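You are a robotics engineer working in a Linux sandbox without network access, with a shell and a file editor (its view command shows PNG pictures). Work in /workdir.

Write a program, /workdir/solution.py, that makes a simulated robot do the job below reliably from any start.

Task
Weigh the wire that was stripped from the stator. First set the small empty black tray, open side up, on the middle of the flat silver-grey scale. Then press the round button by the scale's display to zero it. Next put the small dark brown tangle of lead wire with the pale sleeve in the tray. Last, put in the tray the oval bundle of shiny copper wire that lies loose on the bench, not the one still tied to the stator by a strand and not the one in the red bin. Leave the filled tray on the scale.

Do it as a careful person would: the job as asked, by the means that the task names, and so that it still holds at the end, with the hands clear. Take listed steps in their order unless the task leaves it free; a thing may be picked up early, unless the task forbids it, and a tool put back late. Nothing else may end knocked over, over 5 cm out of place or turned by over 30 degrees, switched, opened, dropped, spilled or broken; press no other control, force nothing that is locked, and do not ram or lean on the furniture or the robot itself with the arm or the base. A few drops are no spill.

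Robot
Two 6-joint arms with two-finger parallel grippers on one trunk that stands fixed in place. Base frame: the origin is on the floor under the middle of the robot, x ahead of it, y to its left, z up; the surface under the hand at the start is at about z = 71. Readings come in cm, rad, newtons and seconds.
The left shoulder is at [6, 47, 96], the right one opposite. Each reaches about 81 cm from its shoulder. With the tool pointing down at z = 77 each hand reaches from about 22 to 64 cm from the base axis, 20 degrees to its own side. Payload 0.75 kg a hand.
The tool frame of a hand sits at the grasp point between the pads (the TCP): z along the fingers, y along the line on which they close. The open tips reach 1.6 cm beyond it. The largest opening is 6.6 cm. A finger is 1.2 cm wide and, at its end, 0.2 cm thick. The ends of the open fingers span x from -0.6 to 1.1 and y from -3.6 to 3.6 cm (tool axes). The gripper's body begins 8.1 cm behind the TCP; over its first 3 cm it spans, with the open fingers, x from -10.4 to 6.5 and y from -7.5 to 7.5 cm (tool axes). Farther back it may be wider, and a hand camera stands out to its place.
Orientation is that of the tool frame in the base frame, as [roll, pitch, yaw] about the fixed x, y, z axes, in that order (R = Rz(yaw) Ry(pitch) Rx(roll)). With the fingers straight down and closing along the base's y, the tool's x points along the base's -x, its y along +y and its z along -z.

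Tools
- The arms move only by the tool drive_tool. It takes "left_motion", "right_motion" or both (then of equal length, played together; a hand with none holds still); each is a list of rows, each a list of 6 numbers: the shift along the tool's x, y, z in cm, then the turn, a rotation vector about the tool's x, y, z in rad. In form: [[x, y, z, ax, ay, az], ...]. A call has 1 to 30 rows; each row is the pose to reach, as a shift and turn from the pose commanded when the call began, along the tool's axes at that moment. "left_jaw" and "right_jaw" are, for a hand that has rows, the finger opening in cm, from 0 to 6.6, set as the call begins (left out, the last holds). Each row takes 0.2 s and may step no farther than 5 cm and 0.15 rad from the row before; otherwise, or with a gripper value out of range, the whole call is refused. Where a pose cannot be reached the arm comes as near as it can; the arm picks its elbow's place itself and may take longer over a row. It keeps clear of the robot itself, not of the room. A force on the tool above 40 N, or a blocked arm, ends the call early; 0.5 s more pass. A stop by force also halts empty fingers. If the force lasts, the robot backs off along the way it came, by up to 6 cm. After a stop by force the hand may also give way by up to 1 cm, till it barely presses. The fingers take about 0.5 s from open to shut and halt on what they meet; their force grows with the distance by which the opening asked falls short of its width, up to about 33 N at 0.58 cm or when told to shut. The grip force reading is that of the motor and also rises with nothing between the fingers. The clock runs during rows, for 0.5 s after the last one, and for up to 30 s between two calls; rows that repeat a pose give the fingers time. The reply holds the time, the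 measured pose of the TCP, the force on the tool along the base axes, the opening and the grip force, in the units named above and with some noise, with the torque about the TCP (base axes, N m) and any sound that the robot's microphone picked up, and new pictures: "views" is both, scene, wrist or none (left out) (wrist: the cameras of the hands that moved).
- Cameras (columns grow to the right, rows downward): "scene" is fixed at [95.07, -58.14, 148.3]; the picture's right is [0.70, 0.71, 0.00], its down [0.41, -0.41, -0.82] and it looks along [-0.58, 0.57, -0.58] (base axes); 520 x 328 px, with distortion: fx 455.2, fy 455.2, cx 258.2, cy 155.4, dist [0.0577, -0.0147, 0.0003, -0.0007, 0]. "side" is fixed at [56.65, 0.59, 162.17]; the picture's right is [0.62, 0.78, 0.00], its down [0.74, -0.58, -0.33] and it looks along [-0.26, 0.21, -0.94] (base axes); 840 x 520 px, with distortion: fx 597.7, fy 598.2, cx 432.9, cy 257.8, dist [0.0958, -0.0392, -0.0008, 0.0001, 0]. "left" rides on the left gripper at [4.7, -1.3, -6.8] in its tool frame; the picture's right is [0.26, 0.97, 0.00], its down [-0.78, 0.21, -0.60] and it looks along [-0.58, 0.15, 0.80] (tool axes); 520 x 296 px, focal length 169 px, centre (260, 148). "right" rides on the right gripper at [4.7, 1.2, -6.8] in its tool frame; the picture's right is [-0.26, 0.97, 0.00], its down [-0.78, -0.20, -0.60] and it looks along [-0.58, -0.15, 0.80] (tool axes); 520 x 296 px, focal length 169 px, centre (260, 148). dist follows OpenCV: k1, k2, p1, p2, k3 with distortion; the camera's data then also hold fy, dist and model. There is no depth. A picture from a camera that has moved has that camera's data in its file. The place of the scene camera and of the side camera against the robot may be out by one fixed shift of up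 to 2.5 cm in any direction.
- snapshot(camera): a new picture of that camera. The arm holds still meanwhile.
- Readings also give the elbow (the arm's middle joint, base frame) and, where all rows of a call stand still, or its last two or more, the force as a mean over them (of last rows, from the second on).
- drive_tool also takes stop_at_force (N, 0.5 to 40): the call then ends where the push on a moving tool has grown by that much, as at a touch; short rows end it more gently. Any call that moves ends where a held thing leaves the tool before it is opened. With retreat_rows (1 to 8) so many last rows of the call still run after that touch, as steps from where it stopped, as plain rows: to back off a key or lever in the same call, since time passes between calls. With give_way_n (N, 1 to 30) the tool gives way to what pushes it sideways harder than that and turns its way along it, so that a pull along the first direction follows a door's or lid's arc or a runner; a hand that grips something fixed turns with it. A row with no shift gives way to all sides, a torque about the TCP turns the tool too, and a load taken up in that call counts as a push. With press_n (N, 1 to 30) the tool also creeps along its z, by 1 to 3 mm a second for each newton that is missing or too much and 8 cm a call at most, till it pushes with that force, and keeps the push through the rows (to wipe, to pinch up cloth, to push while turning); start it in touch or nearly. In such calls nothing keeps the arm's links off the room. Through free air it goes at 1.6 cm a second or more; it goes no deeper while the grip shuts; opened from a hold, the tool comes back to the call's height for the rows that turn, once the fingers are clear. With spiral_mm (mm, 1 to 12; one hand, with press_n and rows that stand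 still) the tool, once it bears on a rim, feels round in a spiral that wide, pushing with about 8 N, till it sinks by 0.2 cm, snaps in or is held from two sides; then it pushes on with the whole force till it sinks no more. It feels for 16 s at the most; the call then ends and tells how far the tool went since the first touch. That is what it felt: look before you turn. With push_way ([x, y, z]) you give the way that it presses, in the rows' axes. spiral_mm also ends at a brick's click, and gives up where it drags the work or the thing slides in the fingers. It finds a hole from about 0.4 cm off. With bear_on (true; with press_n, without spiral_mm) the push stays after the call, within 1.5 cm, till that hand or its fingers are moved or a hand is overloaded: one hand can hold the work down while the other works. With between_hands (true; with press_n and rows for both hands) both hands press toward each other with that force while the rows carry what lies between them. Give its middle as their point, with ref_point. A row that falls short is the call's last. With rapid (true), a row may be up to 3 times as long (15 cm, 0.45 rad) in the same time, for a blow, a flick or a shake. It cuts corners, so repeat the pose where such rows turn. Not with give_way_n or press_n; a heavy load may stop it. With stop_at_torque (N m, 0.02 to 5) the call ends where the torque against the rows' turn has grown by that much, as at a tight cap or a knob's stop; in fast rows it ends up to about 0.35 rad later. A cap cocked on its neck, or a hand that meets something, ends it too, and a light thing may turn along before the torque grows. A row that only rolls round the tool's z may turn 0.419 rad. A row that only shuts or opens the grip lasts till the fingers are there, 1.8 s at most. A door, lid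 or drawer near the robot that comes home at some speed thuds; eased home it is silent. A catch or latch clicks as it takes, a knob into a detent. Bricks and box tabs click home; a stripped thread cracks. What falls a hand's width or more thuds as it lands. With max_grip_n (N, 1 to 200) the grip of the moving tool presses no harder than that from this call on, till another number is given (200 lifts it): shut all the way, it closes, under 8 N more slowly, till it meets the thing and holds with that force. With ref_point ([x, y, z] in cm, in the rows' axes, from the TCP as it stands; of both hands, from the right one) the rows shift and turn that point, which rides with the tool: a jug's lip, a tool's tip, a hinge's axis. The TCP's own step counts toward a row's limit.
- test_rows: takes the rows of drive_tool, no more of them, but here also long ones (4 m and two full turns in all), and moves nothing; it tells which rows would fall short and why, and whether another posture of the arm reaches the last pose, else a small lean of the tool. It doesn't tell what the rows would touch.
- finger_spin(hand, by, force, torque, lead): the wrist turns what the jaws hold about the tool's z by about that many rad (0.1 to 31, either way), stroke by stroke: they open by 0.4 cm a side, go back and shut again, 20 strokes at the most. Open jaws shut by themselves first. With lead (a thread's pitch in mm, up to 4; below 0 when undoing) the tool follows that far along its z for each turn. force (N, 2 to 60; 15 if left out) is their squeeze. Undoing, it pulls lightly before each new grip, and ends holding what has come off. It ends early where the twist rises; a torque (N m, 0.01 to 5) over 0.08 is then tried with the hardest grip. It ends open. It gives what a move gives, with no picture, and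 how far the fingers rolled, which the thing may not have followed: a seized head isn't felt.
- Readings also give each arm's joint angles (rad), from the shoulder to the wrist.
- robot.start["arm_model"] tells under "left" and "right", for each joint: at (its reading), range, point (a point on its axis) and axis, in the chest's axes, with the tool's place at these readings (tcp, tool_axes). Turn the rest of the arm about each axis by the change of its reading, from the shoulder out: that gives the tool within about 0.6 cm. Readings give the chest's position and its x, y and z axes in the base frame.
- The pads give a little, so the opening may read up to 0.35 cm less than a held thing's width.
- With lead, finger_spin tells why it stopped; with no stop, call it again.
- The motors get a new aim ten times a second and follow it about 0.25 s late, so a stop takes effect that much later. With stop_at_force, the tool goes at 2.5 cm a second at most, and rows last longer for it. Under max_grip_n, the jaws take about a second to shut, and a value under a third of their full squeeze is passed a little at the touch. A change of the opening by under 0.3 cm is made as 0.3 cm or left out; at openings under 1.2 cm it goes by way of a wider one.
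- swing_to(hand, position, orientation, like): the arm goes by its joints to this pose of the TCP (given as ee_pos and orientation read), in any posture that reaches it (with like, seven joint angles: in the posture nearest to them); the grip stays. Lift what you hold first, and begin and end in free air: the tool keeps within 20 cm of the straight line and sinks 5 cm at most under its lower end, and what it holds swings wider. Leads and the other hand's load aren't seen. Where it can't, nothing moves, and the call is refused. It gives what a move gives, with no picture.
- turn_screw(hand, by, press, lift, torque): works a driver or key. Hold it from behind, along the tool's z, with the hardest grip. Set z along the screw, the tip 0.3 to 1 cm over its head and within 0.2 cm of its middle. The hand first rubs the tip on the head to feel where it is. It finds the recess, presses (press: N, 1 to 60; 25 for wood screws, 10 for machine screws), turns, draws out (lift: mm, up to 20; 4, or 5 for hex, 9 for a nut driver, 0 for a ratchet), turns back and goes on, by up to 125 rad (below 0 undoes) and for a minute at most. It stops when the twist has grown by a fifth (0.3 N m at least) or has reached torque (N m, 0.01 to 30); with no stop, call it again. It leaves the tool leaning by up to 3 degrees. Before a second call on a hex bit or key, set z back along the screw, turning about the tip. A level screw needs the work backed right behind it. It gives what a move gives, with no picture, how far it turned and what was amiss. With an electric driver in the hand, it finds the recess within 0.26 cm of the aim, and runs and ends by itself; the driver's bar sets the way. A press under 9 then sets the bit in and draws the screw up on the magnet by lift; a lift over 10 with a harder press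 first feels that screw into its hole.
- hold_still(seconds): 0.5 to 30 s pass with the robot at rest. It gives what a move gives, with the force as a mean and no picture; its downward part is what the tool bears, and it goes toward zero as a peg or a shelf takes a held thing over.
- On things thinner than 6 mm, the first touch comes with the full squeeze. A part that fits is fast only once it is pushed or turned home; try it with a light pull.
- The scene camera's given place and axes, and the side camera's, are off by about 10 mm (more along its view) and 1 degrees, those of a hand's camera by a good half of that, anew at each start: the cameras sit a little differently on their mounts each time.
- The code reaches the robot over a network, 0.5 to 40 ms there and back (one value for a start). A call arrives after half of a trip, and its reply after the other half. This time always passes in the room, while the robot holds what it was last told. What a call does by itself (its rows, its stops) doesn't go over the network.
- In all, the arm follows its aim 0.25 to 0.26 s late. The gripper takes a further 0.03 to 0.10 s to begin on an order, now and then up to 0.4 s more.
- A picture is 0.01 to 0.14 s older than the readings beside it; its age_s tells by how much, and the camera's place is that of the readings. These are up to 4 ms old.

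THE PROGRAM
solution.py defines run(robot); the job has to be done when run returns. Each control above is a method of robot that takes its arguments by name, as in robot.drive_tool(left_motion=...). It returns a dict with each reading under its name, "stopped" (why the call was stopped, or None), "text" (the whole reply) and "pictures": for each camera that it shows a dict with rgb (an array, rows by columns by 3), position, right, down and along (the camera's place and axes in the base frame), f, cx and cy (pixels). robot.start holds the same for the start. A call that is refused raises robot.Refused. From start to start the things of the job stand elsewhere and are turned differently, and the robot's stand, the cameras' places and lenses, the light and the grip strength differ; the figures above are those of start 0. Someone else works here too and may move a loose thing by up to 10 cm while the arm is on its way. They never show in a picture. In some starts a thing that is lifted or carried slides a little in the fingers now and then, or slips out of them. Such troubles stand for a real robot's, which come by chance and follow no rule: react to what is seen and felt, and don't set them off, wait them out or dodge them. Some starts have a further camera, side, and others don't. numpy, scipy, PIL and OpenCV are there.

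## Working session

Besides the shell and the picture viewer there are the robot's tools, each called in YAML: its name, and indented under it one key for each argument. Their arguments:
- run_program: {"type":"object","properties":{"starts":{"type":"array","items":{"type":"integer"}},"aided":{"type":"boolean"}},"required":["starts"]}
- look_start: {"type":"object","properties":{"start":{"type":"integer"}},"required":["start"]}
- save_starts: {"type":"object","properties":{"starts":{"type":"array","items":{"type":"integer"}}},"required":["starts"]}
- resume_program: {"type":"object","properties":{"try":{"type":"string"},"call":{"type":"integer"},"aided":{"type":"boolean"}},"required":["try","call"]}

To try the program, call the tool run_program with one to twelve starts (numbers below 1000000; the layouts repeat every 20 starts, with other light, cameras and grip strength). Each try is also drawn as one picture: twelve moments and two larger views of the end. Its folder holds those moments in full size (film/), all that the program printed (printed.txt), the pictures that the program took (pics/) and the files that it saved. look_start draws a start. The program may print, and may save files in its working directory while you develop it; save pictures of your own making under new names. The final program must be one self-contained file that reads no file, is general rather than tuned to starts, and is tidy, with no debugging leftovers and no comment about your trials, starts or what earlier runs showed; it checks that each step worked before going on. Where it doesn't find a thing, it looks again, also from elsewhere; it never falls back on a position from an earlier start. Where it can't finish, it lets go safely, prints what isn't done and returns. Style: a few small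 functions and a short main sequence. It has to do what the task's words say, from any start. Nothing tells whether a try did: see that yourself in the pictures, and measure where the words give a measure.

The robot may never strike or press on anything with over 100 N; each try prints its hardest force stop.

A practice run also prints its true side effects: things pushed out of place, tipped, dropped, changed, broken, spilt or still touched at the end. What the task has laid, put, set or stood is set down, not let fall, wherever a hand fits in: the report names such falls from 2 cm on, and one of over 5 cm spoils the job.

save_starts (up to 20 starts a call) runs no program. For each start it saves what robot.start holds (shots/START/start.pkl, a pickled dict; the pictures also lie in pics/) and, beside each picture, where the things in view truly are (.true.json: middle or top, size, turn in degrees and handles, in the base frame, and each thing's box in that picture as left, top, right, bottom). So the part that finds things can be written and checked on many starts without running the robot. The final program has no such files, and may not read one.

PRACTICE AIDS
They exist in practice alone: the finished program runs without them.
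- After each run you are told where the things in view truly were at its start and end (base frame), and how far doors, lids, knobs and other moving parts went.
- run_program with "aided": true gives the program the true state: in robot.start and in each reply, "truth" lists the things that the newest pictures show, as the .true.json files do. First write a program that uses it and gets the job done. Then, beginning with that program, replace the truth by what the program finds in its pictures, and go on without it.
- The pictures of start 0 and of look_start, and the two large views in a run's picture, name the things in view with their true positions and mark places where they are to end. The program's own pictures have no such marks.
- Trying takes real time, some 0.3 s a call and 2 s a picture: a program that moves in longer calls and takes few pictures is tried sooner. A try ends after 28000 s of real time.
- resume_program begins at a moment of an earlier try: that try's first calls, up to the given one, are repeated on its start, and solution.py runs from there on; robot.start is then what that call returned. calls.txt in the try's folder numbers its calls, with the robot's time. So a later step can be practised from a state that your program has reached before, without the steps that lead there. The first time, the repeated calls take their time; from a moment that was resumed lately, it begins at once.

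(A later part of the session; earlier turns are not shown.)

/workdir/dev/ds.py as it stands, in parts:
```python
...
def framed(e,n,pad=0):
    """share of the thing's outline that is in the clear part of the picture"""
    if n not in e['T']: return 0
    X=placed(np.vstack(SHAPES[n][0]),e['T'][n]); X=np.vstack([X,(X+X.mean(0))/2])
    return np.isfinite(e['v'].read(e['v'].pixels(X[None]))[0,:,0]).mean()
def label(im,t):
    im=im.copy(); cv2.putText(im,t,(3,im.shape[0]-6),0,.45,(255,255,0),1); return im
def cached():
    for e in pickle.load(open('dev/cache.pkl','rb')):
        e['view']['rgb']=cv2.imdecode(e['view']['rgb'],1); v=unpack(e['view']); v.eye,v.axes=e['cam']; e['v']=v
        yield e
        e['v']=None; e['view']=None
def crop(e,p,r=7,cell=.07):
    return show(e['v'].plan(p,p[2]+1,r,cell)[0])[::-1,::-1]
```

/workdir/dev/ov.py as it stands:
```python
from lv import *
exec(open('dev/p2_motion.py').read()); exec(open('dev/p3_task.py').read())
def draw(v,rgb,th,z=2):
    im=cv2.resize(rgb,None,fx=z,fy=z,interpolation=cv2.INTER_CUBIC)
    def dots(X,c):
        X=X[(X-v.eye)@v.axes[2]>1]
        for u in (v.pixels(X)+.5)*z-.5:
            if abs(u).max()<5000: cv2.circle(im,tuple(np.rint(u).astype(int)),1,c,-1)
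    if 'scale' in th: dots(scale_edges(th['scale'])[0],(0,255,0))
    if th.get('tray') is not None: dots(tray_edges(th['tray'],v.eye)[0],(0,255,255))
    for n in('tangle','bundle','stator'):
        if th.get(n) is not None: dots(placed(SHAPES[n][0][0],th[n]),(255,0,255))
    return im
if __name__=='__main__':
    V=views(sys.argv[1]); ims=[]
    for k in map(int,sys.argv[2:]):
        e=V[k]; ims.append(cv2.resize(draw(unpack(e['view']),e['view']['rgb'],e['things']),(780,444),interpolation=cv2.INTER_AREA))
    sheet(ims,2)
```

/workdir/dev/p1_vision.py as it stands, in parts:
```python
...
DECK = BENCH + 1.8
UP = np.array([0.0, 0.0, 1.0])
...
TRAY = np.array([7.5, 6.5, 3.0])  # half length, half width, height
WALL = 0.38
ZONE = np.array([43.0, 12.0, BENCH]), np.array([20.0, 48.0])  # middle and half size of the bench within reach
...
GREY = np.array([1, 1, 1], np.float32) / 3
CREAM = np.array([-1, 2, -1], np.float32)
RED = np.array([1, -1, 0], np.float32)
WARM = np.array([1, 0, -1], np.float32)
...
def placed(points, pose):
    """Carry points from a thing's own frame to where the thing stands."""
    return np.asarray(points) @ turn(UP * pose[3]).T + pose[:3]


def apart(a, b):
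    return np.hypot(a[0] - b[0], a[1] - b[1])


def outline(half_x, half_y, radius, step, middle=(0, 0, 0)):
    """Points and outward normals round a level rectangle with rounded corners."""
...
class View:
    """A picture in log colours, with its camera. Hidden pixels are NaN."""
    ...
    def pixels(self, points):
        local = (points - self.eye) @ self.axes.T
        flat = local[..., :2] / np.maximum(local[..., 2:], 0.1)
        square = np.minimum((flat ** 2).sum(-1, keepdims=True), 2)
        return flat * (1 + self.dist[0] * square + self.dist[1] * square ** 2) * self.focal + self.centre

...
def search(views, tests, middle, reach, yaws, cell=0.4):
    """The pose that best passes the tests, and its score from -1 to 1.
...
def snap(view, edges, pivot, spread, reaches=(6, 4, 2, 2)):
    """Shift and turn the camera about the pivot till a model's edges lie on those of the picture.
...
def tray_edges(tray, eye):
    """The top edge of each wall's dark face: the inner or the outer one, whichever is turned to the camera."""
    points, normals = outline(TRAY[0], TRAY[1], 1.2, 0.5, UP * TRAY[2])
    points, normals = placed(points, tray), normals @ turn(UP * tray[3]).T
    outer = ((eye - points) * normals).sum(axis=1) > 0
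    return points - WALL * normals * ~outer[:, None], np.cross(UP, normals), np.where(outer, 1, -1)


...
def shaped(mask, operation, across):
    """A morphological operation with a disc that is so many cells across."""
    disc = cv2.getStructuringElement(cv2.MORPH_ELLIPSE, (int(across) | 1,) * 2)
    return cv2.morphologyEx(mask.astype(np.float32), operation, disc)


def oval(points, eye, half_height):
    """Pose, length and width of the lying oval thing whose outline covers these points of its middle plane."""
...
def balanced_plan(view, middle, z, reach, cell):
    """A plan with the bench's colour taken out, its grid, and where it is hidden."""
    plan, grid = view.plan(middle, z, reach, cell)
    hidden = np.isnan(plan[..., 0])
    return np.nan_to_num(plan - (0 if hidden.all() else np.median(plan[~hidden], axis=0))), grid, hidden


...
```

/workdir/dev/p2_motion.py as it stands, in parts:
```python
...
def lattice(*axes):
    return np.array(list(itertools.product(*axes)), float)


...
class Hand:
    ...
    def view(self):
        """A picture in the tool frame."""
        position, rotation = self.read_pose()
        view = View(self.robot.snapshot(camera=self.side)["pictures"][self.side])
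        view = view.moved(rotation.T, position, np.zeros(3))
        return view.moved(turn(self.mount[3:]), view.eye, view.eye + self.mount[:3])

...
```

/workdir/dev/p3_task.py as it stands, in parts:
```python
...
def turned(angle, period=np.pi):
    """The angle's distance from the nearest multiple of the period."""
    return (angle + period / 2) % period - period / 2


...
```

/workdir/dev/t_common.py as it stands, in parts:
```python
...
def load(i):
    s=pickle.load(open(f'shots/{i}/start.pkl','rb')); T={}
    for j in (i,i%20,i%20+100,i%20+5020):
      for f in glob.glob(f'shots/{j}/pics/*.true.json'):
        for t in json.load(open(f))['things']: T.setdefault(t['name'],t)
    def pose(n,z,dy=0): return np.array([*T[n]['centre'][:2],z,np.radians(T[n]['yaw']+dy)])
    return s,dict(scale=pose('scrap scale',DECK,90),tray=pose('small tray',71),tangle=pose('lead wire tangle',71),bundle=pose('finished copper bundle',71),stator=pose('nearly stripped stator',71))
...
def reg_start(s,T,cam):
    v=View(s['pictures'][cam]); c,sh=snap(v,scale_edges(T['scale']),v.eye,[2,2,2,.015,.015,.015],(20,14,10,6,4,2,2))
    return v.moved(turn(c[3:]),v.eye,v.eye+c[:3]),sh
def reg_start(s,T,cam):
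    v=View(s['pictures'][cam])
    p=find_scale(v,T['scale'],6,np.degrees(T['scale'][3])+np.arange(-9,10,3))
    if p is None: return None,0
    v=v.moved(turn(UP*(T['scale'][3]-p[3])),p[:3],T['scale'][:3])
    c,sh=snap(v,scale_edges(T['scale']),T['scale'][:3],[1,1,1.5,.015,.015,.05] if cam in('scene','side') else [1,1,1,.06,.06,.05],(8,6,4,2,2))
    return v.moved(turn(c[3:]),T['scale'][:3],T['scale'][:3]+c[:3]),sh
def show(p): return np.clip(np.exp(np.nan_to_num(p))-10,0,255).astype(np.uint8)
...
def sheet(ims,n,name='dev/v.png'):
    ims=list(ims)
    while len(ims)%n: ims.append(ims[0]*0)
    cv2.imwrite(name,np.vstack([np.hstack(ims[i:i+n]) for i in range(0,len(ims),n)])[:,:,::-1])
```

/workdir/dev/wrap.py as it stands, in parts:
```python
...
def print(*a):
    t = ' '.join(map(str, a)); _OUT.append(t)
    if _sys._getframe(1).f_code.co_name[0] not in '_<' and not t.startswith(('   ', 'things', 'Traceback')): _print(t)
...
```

View /workdir/dev/v.png

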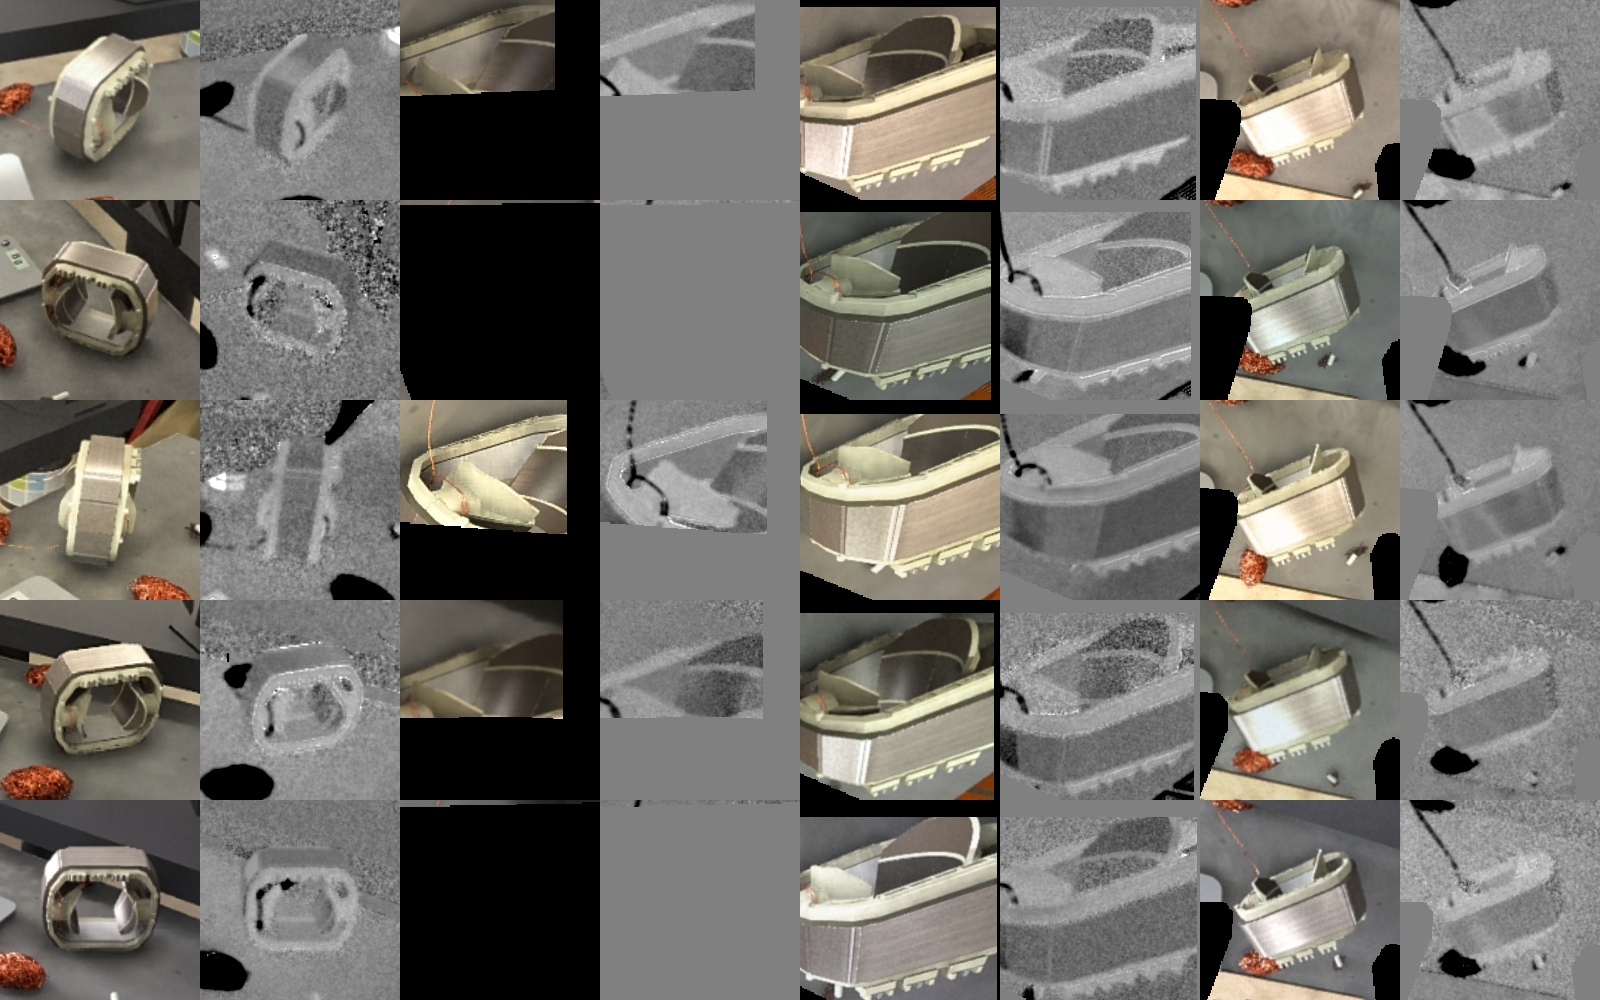

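```bash
cd /workdir; cat > dev/s2.py <<'E'
from ds import *
G={}
for e in cached():
    if e['who'].startswith('survey') and not e['run'].startswith('009'): G.setdefault(e['run'],[]).append(dict(e))
MIX=np.array([-2,3,-1],np.float32)
def tests1(mix,lower,outer):
    tests=[]
    rows=[((-4.5,-1.5,1.5,4.5),16.1),((-7,7),14.3),((-9,9),11)]
    for spots,z in rows:
        frame=np.array([(x,y,z) for x in spots for y in(-3.5,3.5)])
        f=(frame-8*UP)*[.92,1,.92]+8*UP
        tests+=[(f,frame*[1,s,1],mix) for s in(.1,.45)]
    if lower:
      for spots,z in [((-4,0,4),14.8),((-7.7,7.7),8),((-7.7,7.7),11),((-7.5,7.5),5),((-4,0,4),1.5)]:
        frame=np.array([(x,y,z) for x in spots for y in(-4,4)])
        tests+=[(frame,(frame-8*UP)*[outer,1,outer]+8*UP,mix)]
    return tests
for name,tests in dict(a=tests1(CREAM*10,0,0),b=tests1(MIX*7,0,0),c=tests1(MIX*7,1,1.4),d=tests1(CREAM*10,1,1.4)).items():
  for use in (('scene',),('side',),('scene','left')):
    out=[]
    for r,E in G.items():
        T=next(e['T']['stator'] for e in E if 'stator' in e['T'])
        V=[]
        for u in use:
            v=next((e['v'] for e in E if e['tag']==u),None)
            if v is not None:
                v=copy.copy(v); v.colour=cv2.GaussianBlur(v.colour,(0,0),1); V.append(v)
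        if not V: continue
        p,s=search(V,tests,np.array([38,12,71.]),np.array([24,45]),np.radians(np.arange(0,180,10)),cell=.8)
        out.append(f"{apart(p,T):.0f}/{abs(np.degrees(turned(p[3]-T[3]))):.0f}/{s*100:.0f}")
    print(name,use,' '.join(out))
E
time python dev/s2.py
```

```text
a ('scene',) 1/3/59 1/3/71 62/46/71 8/73/64 1/3/59 15/64/78 1/4/68 62/47/66 1/3/74 8/7/90 2/4/80 2/6/90 14/64/71 1/3/72 71/57/57 0/3/91
a ('side',) 0/3/65 0/3/72 1/4/78 0/3/82 0/3/64 0/4/87 1/3/80 22/17/68 1/7/92 14/64/64 1/6/77 0/3/78 1/3/81 0/3/80
a ('scene', 'left') 26/27/34 1/3/53 1/14/39 2/13/35 26/27/34 15/64/43 9/26/42 0/3/49 2/3/51 9/7/53 3/6/43 2/6/50 4/4/41 6/3/38 1/3/40 1/3/53
b ('scene',) 24/53/60 1/3/64 61/46/72 6/87/60 24/53/60 15/64/71 14/34/59 61/37/67 1/3/67 41/27/89 24/16/83 2/6/88 14/64/66 1/3/73 71/57/59 0/3/84
b ('side',) 22/53/68 24/17/73 2/4/65 0/3/77 22/53/67 0/4/76 0/3/69 22/7/64 1/7/87 23/54/64 1/6/64 24/53/71 1/3/73 1/3/63
b ('scene', 'left') 12/23/31 1/3/48 1/14/37 0/3/35 12/23/32 17/46/40 9/26/44 1/3/49 2/3/51 9/7/51 0/6/43 31/16/49 4/4/41 11/27/40 3/7/38 0/3/50
c ('scene',) 1/3/40 1/3/48 0/6/46 1/3/44 8/73/40 13/74/55 11/84/45 1/3/45 1/3/47 3/7/54 23/6/53 2/6/58 12/74/50 1/3/46 1/3/36 0/3/59
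c ('side',) 1/7/47 29/53/53 2/6/45 0/3/54 1/7/47 0/4/45 0/3/48 27/53/52 1/7/55 1/4/44 1/4/39 1/3/56 1/7/51 0/3/50
c ('scene', 'left') 1/7/21 1/3/36 1/14/27 1/3/26 8/73/23 13/74/27 9/26/27 1/3/35 2/3/32 1/3/35 0/6/31 31/16/31 5/4/27 17/73/27 1/3/29 0/3/35
d ('scene',) 1/3/51 1/3/54 0/6/62 1/3/55 1/3/51 1/6/53 1/4/50 0/3/55 1/3/52 6/7/58 1/4/52 2/6/61 1/6/62 3/3/48 1/3/58 0/3/66
d ('side',) 0/7/55 0/3/57 1/4/62 0/3/61 0/7/55 0/4/56 0/3/59 0/3/48 1/7/61 0/6/46 1/4/51 1/3/68 1/3/61 0/3/66
d ('scene', 'left') 2/7/25 1/3/38 1/14/34 1/3/31 2/7/25 1/6/29 9/26/27 0/3/42 2/3/34 1/3/38 0/6/31 3/6/34 1/4/34 3/7/26 1/3/40 0/3/39
real	0m12.953s
user	0m12.890s
sys	0m0.239s
```

```bash
cd /workdir; cat > dev/s3.py <<'E'
from ds import *
import os
if not os.path.exists('dev/sv.pkl'):
    D=[]
    for i in STARTS:
        s,T=load(i)
        for cam in('scene','side'):
            if cam in s['pictures']:
                v,sh=reg_start(s,T,cam)
                if v is not None and sh>.8: D.append((i,cam,v.eye,v.axes))
    pickle.dump(D,open('dev/sv.pkl','wb'))
def startviews(cams=('scene','side')):
    for i,cam,eye,axes in pickle.load(open('dev/sv.pkl','rb')):
        if cam in cams:
            s,T=load(i); v=View(s['pictures'][cam]); v.eye,v.axes=eye,axes; yield i,cam,v,T
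def ring(n,a,b,y):
    t=(np.arange(n)+.5)*np.pi*2/n; c,s=np.cos(t),np.sin(t); r=(abs(c)**3+abs(s)**3)**(-1/3)
    return np.stack([a*r*c,0*t+y,8+b*r*s],1)
def tests2(k=10,outer=1.35,inner=0,y=4,a=7.9,b=7,n=12,top=(.1,.45)):
    tests=[]
    for x,_,z in ring(n,a,b,0)[ring(n,a,b,0)[:,0]>0]:
        frame=lattice((-x,x),(-y,y),[z]); hub=8*UP
        tests.append((frame,hub+(frame-hub)*[outer,1,outer],CREAM*k))
        if inner: tests.append((frame,hub+(frame-hub)*[inner,1,inner],CREAM*k))
        if z>8: tests+=[(frame,hub+(frame-hub)*[1.15,s,1.15],CREAM*k) for s in top]
    return tests
if __name__=='__main__':
  G={}
  for e in cached():
    if e['who'].startswith('survey') and not e['run'].startswith('009'): G.setdefault(e['run'],[]).append(dict(e))
  S=[(e['v'],next(x['T']['stator'] for x in E if 'stator' in x['T'])) for E in G.values() for e in E if e['tag']=='scene']+[(v,T['stator']) for i,c,v,T in startviews(('scene',))]
  for v,T in S: v.colour=cv2.GaussianBlur(v.colour,(0,0),1)
  print(len(S))
  for kw in [{},dict(k=6),dict(k=16),dict(inner=.5),dict(top=(.2,)),dict(y=3.5),dict(y=4.5),dict(n=16),dict(outer=1.5),dict(a=8.2,b=7.3),dict(a=7.5,b=6.6)]:
    tests=tests2(**kw); R=[]
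    for v,T in S:
        p,s=search([v],tests,np.array([38,12,71.]),np.array([24,45]),np.radians(np.arange(0,180,10)),cell=.8)
        R.append((apart(p,T),abs(np.degrees(turned(p[3]-T[3]))),s))
    R=np.array(R); g=R[:,0]<7
    print(kw,'bad',(~g).sum(),np.flatnonzero(~g),R[~g,2],'good err',np.percentile(R[g,0],[50,90,100]),'yaw',R[g,1].max(),'score',np.percentile(R[g,2],[0,10,50]))
E
time python dev/s3.py
```

```text
74
{} bad 8 [13 39 47 52 63 64 69 70] [0.49 0.47 0.54 0.44 0.39 0.48 0.44 0.49] good err [0.92 2.64 6.34] yaw 22.999999999999993 score [0.42 0.46 0.52]
{'k': 6} bad 44 [ 1  3  5  6  8 10 11 13 16 17 18 19 23 25 26 27 28 30 33 35 36 37 38 39 40 42 44 45 46 47 52 53 55 56 57 59 61 63 64 67 68 69 70 72] [0.34 0.38 0.37 0.36 0.33 0.38 0.38 0.34 0.37 0.33 0.39 0.32 0.32 0.34 0.33 0.38 0.4  0.36 0.32 0.31 0.39 0.41 0.37 0.37 0.38 0.39 0.36 0.37 0.34 0.49 0.33 0.44 0.33 0.33 0.33 0.36 0.35 0.33 0.44
 0.38 0.39 0.31 0.36 0.47] good err [0.91 1.78 6.47] yaw 67.0 score [0.32 0.33 0.38]
{'k': 16} bad 11 [13 23 30 37 39 52 57 63 64 69 70] [0.59 0.5  0.52 0.6  0.53 0.5  0.59 0.46 0.58 0.53 0.58] good err [0.9  2.42 6.34] yaw 22.999999999999993 score [0.51 0.56 0.61]
{'inner': 0.5} bad 7 [26 39 42 47 60 63 67] [0.35 0.39 0.44 0.39 0.52 0.3  0.37] good err [0.92 2.24 5.08] yaw 67.0 score [0.35 0.37 0.44]
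{'top': (0.2,)} bad 10 [13 19 25 37 39 47 63 64 69 70] [0.44 0.4  0.42 0.49 0.46 0.5  0.36 0.46 0.4  0.51] good err [0.95 2.42 6.31] yaw 67.0 score [0.4  0.44 0.5 ]
{'y': 3.5} bad 13 [ 6 19 20 23 25 30 39 42 47 52 59 63 69] [0.47 0.43 0.45 0.46 0.46 0.48 0.53 0.49 0.54 0.43 0.44 0.43 0.42] good err [1.   2.19 4.46] yaw 13.000000000000005 score [0.41 0.47 0.52]
{'y': 4.5} bad 38 [ 0  1  3  4  8 13 16 17 19 22 24 27 29 30 32 33 35 37 38 39 41 42 43 44 47 51 52 53 56 59 61 62 63 64 67 68 69 72] [0.39 0.42 0.45 0.39 0.43 0.47 0.48 0.43 0.44 0.5  0.48 0.43 0.42 0.46 0.49 0.44 0.38 0.48 0.42 0.48 0.45 0.45 0.39 0.44 0.44 0.47 0.42 0.52 0.44 0.42 0.4  0.51 0.42 0.44 0.41 0.46 0.42 0.53] good err [1.2  2.67 3.91] yaw 77.0 score [0.39 0.42 0.46]
{'n': 16} bad 6 [19 39 42 45 52 69] [0.44 0.43 0.48 0.52 0.44 0.42] good err [0.73 1.71 4.31] yaw 17.00000000000001 score [0.39 0.44 0.51]
{'outer': 1.5} bad 7 [13 19 47 52 53 63 64] [0.51 0.46 0.51 0.47 0.57 0.4  0.51] good err [0.92 2.27 5.82] yaw 22.999999999999993 score [0.46 0.5  0.55]
{'a': 8.2, 'b': 7.3} bad 5 [47 52 53 63 69] [0.59 0.45 0.52 0.41 0.41] good err [0.7  1.79 6.94] yaw 17.00000000000001 score [0.41 0.48 0.53]
{'a': 7.5, 'b': 6.6} bad 20 [ 5 11 23 29 30 36 37 39 42 43 47 50 51 52 53 54 55 59 69 70] [0.53 0.62 0.44 0.48 0.45 0.49 0.57 0.54 0.5  0.52 0.51 0.49 0.5  0.42 0.51 0.48 0.45 0.48 0.44 0.48] good err [1.03 2.79 5.99] yaw 36.999999999999986 score [0.42 0.45 0.49]
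real	1m6.045s
user	1m5.536s
sys	0m0.608s
```

```bash
cd /workdir; cat > dev/s4.py <<'E'
from s3 import *
G={}
for e in cached():
    if e['who'].startswith('survey') and not e['run'].startswith('009'): G.setdefault(e['run'],[]).append(dict(e))
S=[(e['v'],next(x['T']['stator'] for x in E if 'stator' in x['T'])) for E in G.values() for e in E if e['tag']=='scene']+[(v,T['stator']) for i,c,v,T in startviews(('scene',))]
for v,T in S: v.colour=cv2.GaussianBlur(v.colour,(0,0),1)
ims=[]
for j,kw in enumerate([dict(a=8.2,b=7.3,n=16),dict(a=8.2,b=7.3,n=16,inner=.5),dict(a=8.2,b=7.3,n=16,y=3.7),dict(a=8.2,b=7.3,n=16,y=3.7,outer=1.25),dict(a=8.2,b=7.3,n=16,y=3.7,top=(.2,)),dict(a=8.4,b=7.5,n=16,y=3.7,outer=1.3)]):
    tests=tests2(**kw); R=[]
    for k,(v,T) in enumerate(S):
        p,s=search([v],tests,np.array([38,12,71.]),np.array([24,45]),np.radians(np.arange(0,180,10)),cell=.6)
        R.append((apart(p,T),abs(np.degrees(turned(p[3]-T[3]))),s))
        if j==0 and apart(p,T)>3:
            im=draw(v,show(v.colour),dict(stator=p)); 
            for u in v.pixels(placed(np.vstack([t[0] for t in tests]),p))*2: cv2.circle(im,tuple(u.astype(int)),2,(0,255,0),-1)
            ims.append(label(cv2.resize(im,(520,328)),str(k)))
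    R=np.array(R); g=R[:,0]<7
    print(kw,'bad',(~g).sum(),np.flatnonzero(~g),R[~g,2],'good err',np.percentile(R[g,0],[50,90,100]),'yaw',R[g,1].max(),'score',np.percentile(R[g,2],[0,10,50]))
sheet(ims[:9],3)
E
time python dev/s4.py
```

```text
{'a': 8.2, 'b': 7.3, 'n': 16} bad 4 [39 47 52 69] [0.44 0.49 0.42 0.45] good err [0.67 1.94 6.72] yaw 22.999999999999993 score [0.4  0.47 0.53]
{'a': 8.2, 'b': 7.3, 'n': 16, 'inner': 0.5} bad 5 [26 36 38 46 52] [0.33 0.39 0.33 0.33 0.31] good err [0.61 1.1  6.  ] yaw 32.999999999999986 score [0.32 0.37 0.46]
{'a': 8.2, 'b': 7.3, 'n': 16, 'y': 3.7} bad 5 [19 47 52 63 69] [0.46 0.51 0.44 0.45 0.45] good err [0.71 1.67 3.38] yaw 13.595940360804052 score [0.44 0.49 0.55]
{'a': 8.2, 'b': 7.3, 'n': 16, 'y': 3.7, 'outer': 1.25} bad 11 [ 5 13 19 39 47 52 59 63 64 69 70] [0.47 0.45 0.42 0.46 0.49 0.44 0.43 0.42 0.45 0.43 0.49] good err [0.64 1.75 6.06] yaw 22.999999999999993 score [0.4  0.47 0.52]
{'a': 8.2, 'b': 7.3, 'n': 16, 'y': 3.7, 'top': (0.2,)} bad 4 [19 47 63 69] [0.42 0.49 0.43 0.39] good err [0.77 2.14 6.41] yaw 77.0 score [0.4  0.44 0.51]
{'a': 8.4, 'b': 7.5, 'n': 16, 'y': 3.7, 'outer': 1.3} bad 7 [19 37 39 47 52 63 69] [0.46 0.55 0.43 0.53 0.42 0.39 0.4 ] good err [0.64 1.7  4.94] yaw 13.000000000000005 score [0.43 0.47 0.53]
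real	1m1.986s
user	1m1.609s
sys	0m0.464s
```

View /workdir/dev/v.png

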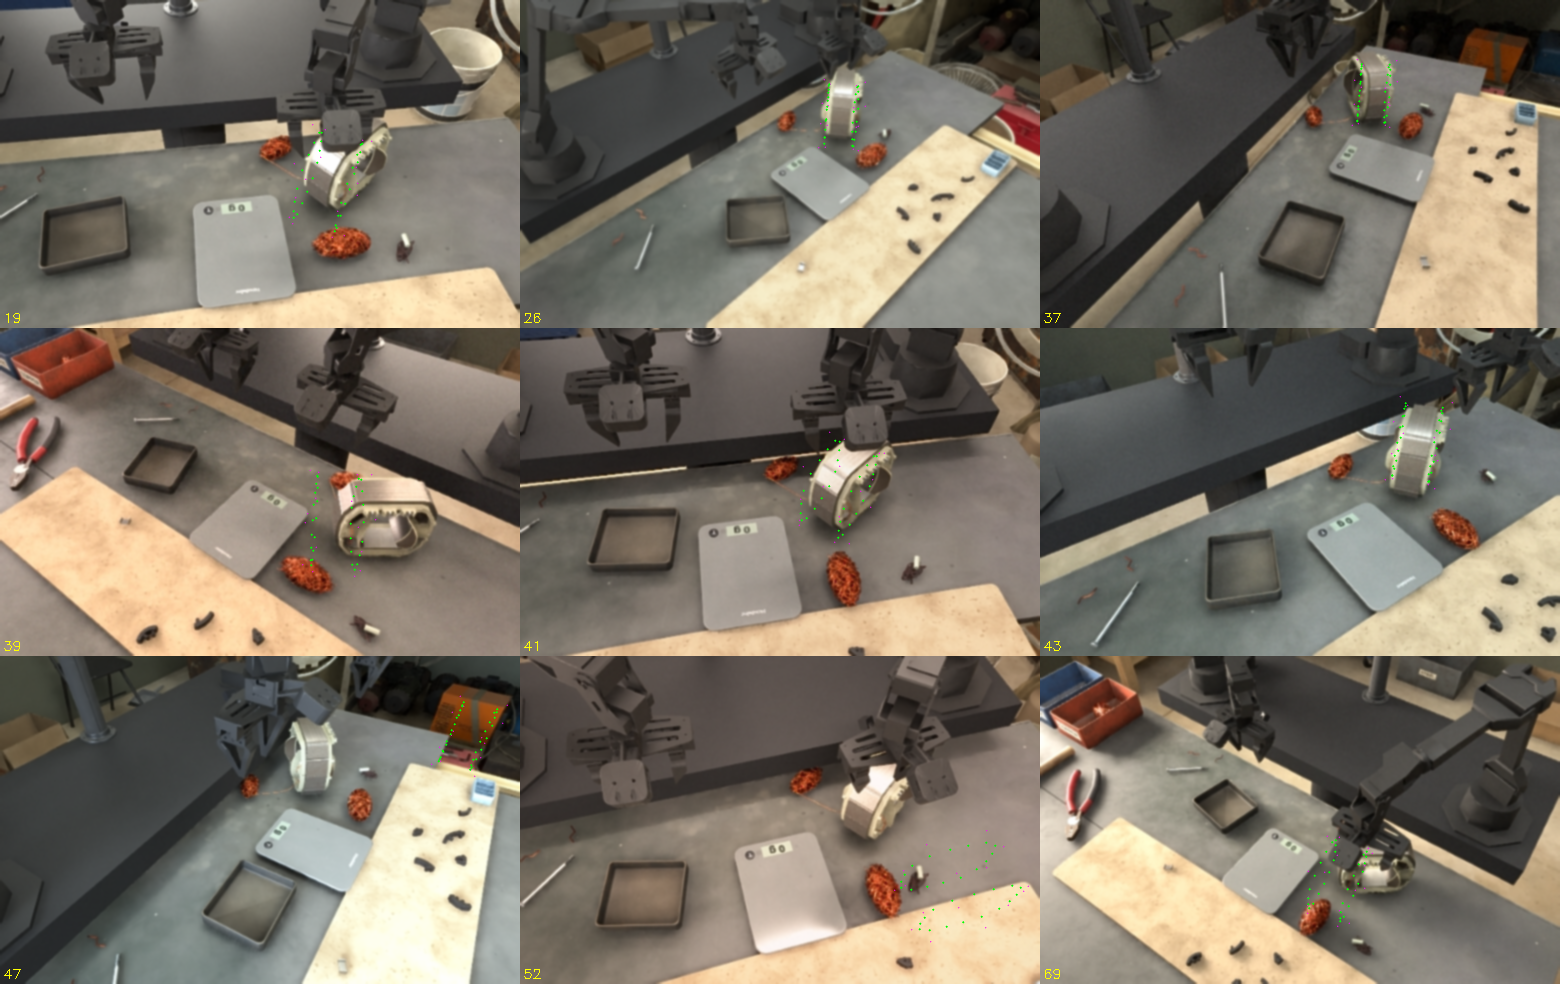

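```bash
cd /workdir; cat > dev/s5.py <<'E'
from s3 import *
G={}
for e in cached():
    if e['who'].startswith('survey') and not e['run'].startswith('009'): G.setdefault(e['run'],[]).append(dict(e))
ST=lambda E:next(x['T']['stator'] for x in E if 'stator' in x['T'])
S=[(e['v'],ST(E)) for E in G.values() for e in E if e['tag']=='scene']+[(v,T['stator']) for i,c,v,T in startviews(('scene',))]
TOP=[(E[-1]['v'],ST(E)) for E in G.values() if len(E)>=4 and E[-1]['tag']=='left' and E[-2]['tag']=='left']
NEG=[(e['v'],e['scale']) for E in G.values() for e in E if e['tag']=='right']
for v,T in S+TOP+NEG: v.colour=cv2.GaussianBlur(v.colour,(0,0),1)
def tests3(mix,mix2,outer=1.35,y=3.8,a=8.2,b=7.3,n=16):
    tests=[]
    for x,_,z in ring(n,a,b,0)[ring(n,a,b,0)[:,0]>0]:
        frame=lattice((-x,x),(-y,y),[z]); hub=8*UP
        tests.append((frame,hub+(frame-hub)*[outer,1,outer],np.float32(mix)))
        if z>8: tests+=[(frame,hub+(frame-hub)*[1.1,s,1.1],np.float32(mix2)) for s in (.1,.45)]
    return tests
Y=np.array([-.5,1.5,-1])
for j,kw in enumerate([dict(mix=CREAM*10,mix2=CREAM*10),dict(mix=Y*10,mix2=Y*10),dict(mix=Y*10,mix2=CREAM*10),dict(mix=Y*8+GREY,mix2=CREAM*10),dict(mix=Y*8+GREY,mix2=Y*10),dict(mix=Y*8+GREY*2,mix2=Y*12)]):
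    tests=tests3(**kw); R=[]
    for k,(v,T) in enumerate(S):
        p,s=search([v],tests,np.array([38,12,71.]),np.array([24,45]),np.radians(np.arange(0,180,10)),cell=.6)
        R.append((apart(p,T),abs(np.degrees(turned(p[3]-T[3]))),s))
    R=np.array(R); g=R[:,0]<7
    print(j,'bad',(~g).sum(),np.flatnonzero(~g),R[~g,2],'good err',np.percentile(R[g,0],[50,90,100]),'yaw',R[g,1].max(),'score',np.percentile(R[g,2],[0,10,50]))
    R=[]
    for v,T in TOP:
        p,s=search([v],tests,T[:3]+[2,-2,0],10,np.radians(np.arange(0,180,5)),cell=.6); R.append((apart(p,T),abs(np.degrees(turned(p[3]-T[3]))),s))
    print('   top',np.percentile(R,[0,50,100],axis=0).T.ravel(),'neg',np.percentile([search([v],tests,np.array([*T[:2],71])+[0,-6,0],12,np.radians(np.arange(0,180,5)),cell=.6)[1] for v,T in NEG],[50,100]))
E
time python dev/s5.py
```

```text
0 bad 5 [19 47 52 63 69] [0.47 0.49 0.44 0.4  0.44] good err [0.75 2.29 6.38] yaw 22.999999999999993 score [0.43 0.47 0.54]
   top [0.28 0.45 1.28 0.77 7.99 9.02 0.46 0.51 0.57] neg [0.24 0.34]
1 bad 7 [19 36 37 47 52 63 64] [0.42 0.53 0.52 0.5  0.41 0.38 0.43] good err [0.81 2.15 6.38] yaw 13.44691437473752 score [0.4  0.46 0.51]
   top [ 0.28  1.02  3.96  1.4   8.3  14.23  0.41  0.47  0.54] neg [0.24 0.36]
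2 bad 5 [19 47 52 63 69] [0.42 0.51 0.43 0.37 0.39] good err [0.64 1.77 4.94] yaw 13.44691437473752 score [0.44 0.47 0.54]
   top [ 0.28  0.45  3.56  0.77  8.22 13.66  0.43  0.49  0.57] neg [0.23 0.34]
3 bad 2 [52 69] [0.39 0.41] good err [0.64 1.61 5.95] yaw 17.00000000000001 score [0.35 0.5  0.57]
   top [0.28 0.45 1.28 0.77 7.92 9.02 0.45 0.5  0.59] neg [0.24 0.34]
4 bad 3 [52 63 69] [0.38 0.37 0.39] good err [0.66 1.53 3.2 ] yaw 13.000000000000005 score [0.4  0.49 0.55]
   top [0.28 0.45 2.44 0.77 8.22 9.02 0.45 0.48 0.55] neg [0.26 0.36]
5 bad 1 [69] [0.42] good err [0.64 1.78 5.95] yaw 17.00000000000001 score [0.4  0.53 0.6 ]
   top [0.28 0.45 1.28 1.4  7.92 8.66 0.48 0.53 0.61] neg [0.3  0.39]
real	1m9.600s
user	1m9.225s
sys	0m0.506s
```

```bash
cd /workdir; cat > dev/h1.py <<'E'
from g1 import *
def copper2(plan, cell):
    mask = (plan @ RED > 0.25) & (plan @ WARM > 0.45)& (plan@CREAM<-.1)
    return shaped(shaped(mask, cv2.MORPH_CLOSE, 1.2 / cell), cv2.MORPH_OPEN, 2 / cell) > 0
def fb(view, middle, reach, cop, cell=0.15):
    plan, grid, hidden = balanced_plan(view, middle, middle[2] + 2.3, reach + 6, cell)
    labels, count = ndimage.label(cop(plan, cell))
    cut = set(labels[ndimage.binary_dilation(hidden, border_value=1)])
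    return [(*oval(grid[labels == k], view.eye, 2.3),k in cut) for k in range(1, count + 1)]
if __name__=='__main__':
 for cop in (copper,copper2):
  R={};ims=[]
  for e in cached():
    if 'bundle' not in e['T']: continue
    T=e['T']['bundle']; fr=framed(e,'bundle'); jobs=[]
    if e['hand'] and e['hand']['gap']<6: continue
    if fr>.8 and (not e['hand'] or apart(e['v'].eye,T)<16): jobs.append((('tray' if T[2]>72.5 else 'near')+('' if e['hand'] else 'fix'),np.array([T[0]+1,T[1]-1,71 if T[2]<72.5 else DECK+WALL]),8))
    if not e['hand'] and T[2]<72.5: jobs.append(('zone',*ZONE))
    if e['hand']:
        m=e['hand']['pose'][0].copy(); m[2]=71
        jobs.append(('sweep',m,18))
    for kind,mid,reach in jobs:
        got=False
        for p,l,w,cut in fb(e['v'],mid,reach,cop):
            hit=bool(apart(p,T)<4); got|=hit
            if hit and kind=='sweep' or (not hit and kind not in('zone','sweep')): continue
            R.setdefault((kind,hit,cut),[]).append((l,w,l*w,apart(p,T) if hit else 0,abs(np.degrees(turned(p[3]-T[3]))) if hit else 0))
            ok=9<l<12.5 and 43<l*w<75 and not cut
            if ok!=hit and kind!='zone': ims.append(label(crop(e,p),f"{e['run'][9:]} {e['k']} {kind[:2]} {l:.1f} {w:.1f} {'cut' if cut else ''}"))
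        if not got and kind!='sweep': print('none',e['run'],e['k'])
  for k in sorted(R): print(k,len(R[k]),np.percentile(R[k],[0,50,100],axis=0).T.round(1).tolist())
  print(len(ims))
 sheet(ims[:48],8)
E
time python dev/h1.py
```

```text
('near', True, False) 22 [[8.5, 10.1, 12.1], [4.1, 5.3, 5.9], [40.4, 53.3, 70.1], [0.2, 0.8, 1.3], [0.0, 1.6, 6.4]]
('near', True, True) 5 [[7.7, 8.3, 10.6], [3.3, 5.4, 5.6], [27.2, 41.7, 59.4], [0.3, 1.0, 1.7], [1.1, 4.6, 16.1]]
('nearfix', True, False) 56 [[9.3, 10.1, 10.5], [4.2, 5.3, 5.7], [42.7, 53.7, 58.1], [0.0, 0.1, 0.5], [0.1, 1.9, 5.8]]
('sweep', False, False) 7 [[1.8, 7.9, 8.3], [1.4, 4.5, 4.6], [2.6, 35.5, 38.4], [0.0, 0.0, 0.0], [0.0, 0.0, 0.0]]
('sweep', False, True) 39 [[1.8, 5.8, 10.1], [0.0, 2.5, 5.8], [0.0, 16.8, 52.0], [0.0, 0.0, 0.0], [0.0, 0.0, 0.0]]
('tray', True, False) 14 [[9.6, 10.3, 11.1], [4.8, 5.4, 5.6], [46.2, 56.5, 60.3], [0.1, 0.5, 1.3], [0.1, 1.7, 14.8]]
('zone', False, False) 24 [[4.6, 8.0, 8.4], [2.1, 4.1, 4.4], [9.9, 32.3, 37.2], [0.0, 0.0, 0.0], [0.0, 0.0, 0.0]]
('zone', False, True) 22 [[2.2, 6.8, 13.0], [0.0, 0.0, 2.9], [0.0, 0.0, 22.2], [0.0, 0.0, 0.0], [0.0, 0.0, 0.0]]
('zone', True, False) 56 [[9.6, 10.1, 10.6], [4.3, 5.4, 5.8], [43.9, 54.5, 60.5], [0.0, 0.1, 0.4], [0.0, 1.6, 4.9]]
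13
('near', True, False) 22 [[9.9, 10.4, 12.3], [5.3, 5.5, 6.0], [52.8, 56.2, 72.6], [0.1, 0.6, 1.3], [0.1, 1.0, 3.2]]
('near', True, True) 5 [[8.0, 8.9, 10.8], [5.3, 5.5, 5.7], [44.1, 49.8, 62.0], [0.3, 0.7, 1.5], [1.4, 4.4, 13.1]]
('nearfix', True, False) 56 [[5.6, 10.3, 10.8], [0.0, 5.5, 6.0], [0.0, 57.0, 62.6], [0.0, 0.1, 0.9], [0.0, 1.1, 45.0]]
('sweep', False, False) 8 [[1.8, 8.0, 8.5], [0.0, 4.5, 4.7], [0.0, 35.8, 39.8], [0.0, 0.0, 0.0], [0.0, 0.0, 0.0]]
('sweep', False, True) 41 [[2.1, 5.9, 10.4], [0.0, 2.7, 6.0], [0.0, 15.9, 53.9], [0.0, 0.0, 0.0], [0.0, 0.0, 0.0]]
('tray', True, False) 14 [[10.5, 10.7, 11.3], [5.5, 5.6, 5.7], [57.5, 59.6, 63.4], [0.1, 0.4, 1.3], [0.1, 1.5, 3.2]]
('zone', False, False) 24 [[5.4, 8.3, 8.5], [2.8, 4.4, 4.6], [16.9, 35.9, 39.1], [0.0, 0.0, 0.0], [0.0, 0.0, 0.0]]
('zone', False, True) 20 [[2.7, 7.1, 16.0], [0.0, 2.4, 13.0], [0.0, 16.9, 191.3], [0.0, 0.0, 0.0], [0.0, 0.0, 0.0]]
('zone', True, False) 56 [[10.1, 10.4, 10.9], [5.2, 5.7, 6.1], [52.6, 59.9, 64.7], [0.0, 0.1, 0.4], [0.1, 1.4, 4.3]]
7
real	0m26.390s
user	0m25.955s
sys	0m1.312s
```

View /workdir/dev/v.png

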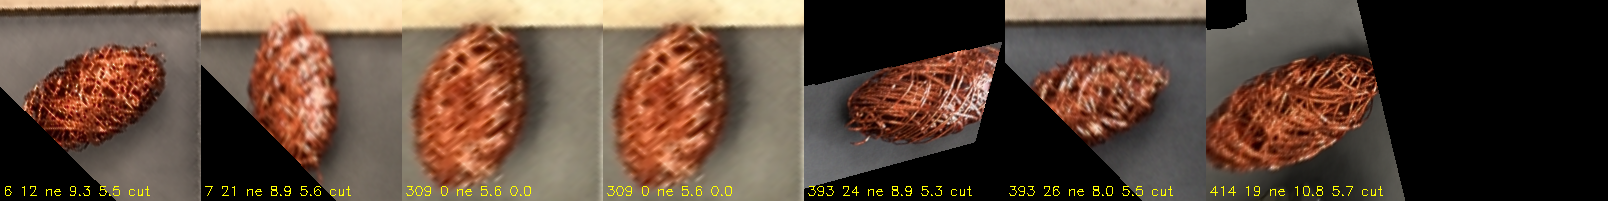

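```bash
cd /workdir; cat > dev/k1.py <<'E'
from ds import *
def ftray(view, middle, reach,var):
    wall, out = outline(TRAY[0] - 0.35, TRAY[1] - 0.35, 1, 1.5, UP * 1.5)
    tests = [(wall + 2.4 * out, wall, GREY * 2), (wall - 2.4 * out, wall, GREY * 2)]
    tray, score = search([view], tests, middle, reach, np.radians(np.arange(0, 180, 4)))
    px=view.focal[0]/((tray[:3]-view.eye)@view.axes[2])
    fits=[snap(view, tray_edges(tray, view.eye), tray[:3] + UP * TRAY[2], [1, 1, 0.6, 0.03, 0.03, 0.1],r) for r in var(px)]
    change, share = max(fits,key=lambda f:f[1])
    return tray - [change[0], change[1], 0, change[5]],score,share,change
VARS=dict(a=lambda px:[(6,4,2,2)],b=lambda px:[(f,6,4,2,2) for f in(6,12,20)],c=lambda px:[(round(f*px)+2,round(f*px/2)+2,4,2,2) for f in(.6,1.3,2.2)])
R={};ims=[]
for e in cached():
    if 'tray' not in e['T']: continue
    if e['hand'] and e['hand']['gap']<6: continue
    T=e['T']['tray']; fr=framed(e,'tray'); z=71 if T[2]<72.5 else DECK; jobs=[]
    if e['hand'] and fr>.6 and apart(e['v'].eye,T)<18: jobs.append(('near',np.array([T[0]+1,T[1]-1,z]),10))
    elif e['hand'] and fr<.1:
        m=e['hand']['pose'][0].copy(); m[2]=71; jobs.append(('neg',m,15))
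    if not e['hand']: jobs.append(('zone',*ZONE))
    for kind,mid,reach in jobs:
      for name,var in VARS.items():
        if name=='a': continue
        p,sc,sh,ch=ftray(e['v'],mid,reach,var); hit=bool(apart(p,T)<(1.5 if kind=='near' else 3.5))
        R.setdefault((name,kind,hit),[]).append((sc,sh,apart(p,T) if hit else 0,abs(np.degrees(turned(p[3]-T[3]))) if hit else 0,abs(ch[2])))
        if name=='c' and ((sc>.35 and sh>.8)!=hit or kind!='neg' and not hit):
            ims.append(label(cv2.resize(draw(e['v'],e['view']['rgb'],dict(tray=p)),(390,222),interpolation=cv2.INTER_AREA),f"{e['run']} {e['k']} {kind} {hit} {sc:.2f} {sh:.2f}"))
for k in sorted(R): print(k,len(R[k]),np.percentile(R[k],[0,5,50,95,100],axis=0).T.round(2).tolist())
sheet(ims[:20],4)
E
time python dev/k1.py
```

```text
('b', 'near', False) 7 [[0.28, 0.32, 0.55, 0.6, 0.62], [0.9, 0.91, 0.98, 1.0, 1.0], [0.0, 0.0, 0.0, 0.0, 0.0], [0.0, 0.0, 0.0, 0.0, 0.0], [0.06, 0.1, 0.37, 3.5, 4.18]]
('b', 'near', True) 101 [[0.39, 0.45, 0.64, 0.86, 0.89], [0.9, 0.95, 0.99, 1.0, 1.0], [0.02, 0.04, 0.25, 0.95, 1.25], [0.02, 0.07, 0.55, 1.63, 88.97], [0.01, 0.02, 0.18, 0.98, 4.23]]
('b', 'neg', False) 23 [[0.24, 0.25, 0.29, 0.4, 0.43], [0.24, 0.26, 0.46, 0.71, 0.8], [0.0, 0.0, 0.0, 0.0, 0.0], [0.0, 0.0, 0.0, 0.0, 0.0], [0.02, 0.06, 0.24, 1.55, 2.14]]
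('b', 'zone', False) 1 [[0.68, 0.68, 0.68, 0.68, 0.68], [0.97, 0.97, 0.97, 0.97, 0.97], [0.0, 0.0, 0.0, 0.0, 0.0], [0.0, 0.0, 0.0, 0.0, 0.0], [5.31, 5.31, 5.31, 5.31, 5.31]]
('b', 'zone', True) 55 [[0.56, 0.62, 0.89, 0.99, 0.99], [0.95, 0.97, 1.0, 1.0, 1.0], [0.03, 0.05, 0.23, 1.02, 2.83], [0.0, 0.04, 0.36, 0.96, 1.29], [0.0, 0.03, 0.41, 2.17, 3.74]]
('c', 'near', False) 5 [[0.28, 0.33, 0.56, 0.61, 0.62], [0.94, 0.94, 1.0, 1.0, 1.0], [0.0, 0.0, 0.0, 0.0, 0.0], [0.0, 0.0, 0.0, 0.0, 0.0], [0.08, 0.11, 0.21, 1.59, 1.9]]
('c', 'near', True) 103 [[0.39, 0.44, 0.64, 0.86, 0.89], [0.78, 0.94, 0.99, 1.0, 1.0], [0.02, 0.04, 0.25, 1.0, 1.25], [0.02, 0.08, 0.55, 1.72, 89.73], [0.0, 0.03, 0.19, 1.11, 4.32]]
('c', 'neg', False) 23 [[0.24, 0.25, 0.29, 0.4, 0.43], [0.24, 0.27, 0.44, 0.72, 0.8], [0.0, 0.0, 0.0, 0.0, 0.0], [0.0, 0.0, 0.0, 0.0, 0.0], [0.01, 0.04, 0.29, 1.38, 2.18]]
('c', 'zone', False) 1 [[0.68, 0.68, 0.68, 0.68, 0.68], [0.97, 0.97, 0.97, 0.97, 0.97], [0.0, 0.0, 0.0, 0.0, 0.0], [0.0, 0.0, 0.0, 0.0, 0.0], [5.3, 5.3, 5.3, 5.3, 5.3]]
('c', 'zone', True) 55 [[0.56, 0.62, 0.89, 0.99, 0.99], [0.95, 0.97, 1.0, 1.0, 1.0], [0.03, 0.05, 0.23, 1.1, 2.81], [0.01, 0.03, 0.35, 0.95, 1.25], [0.01, 0.03, 0.4, 2.2, 3.71]]
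real	1m32.572s
user	1m32.156s
sys	0m0.215s
```

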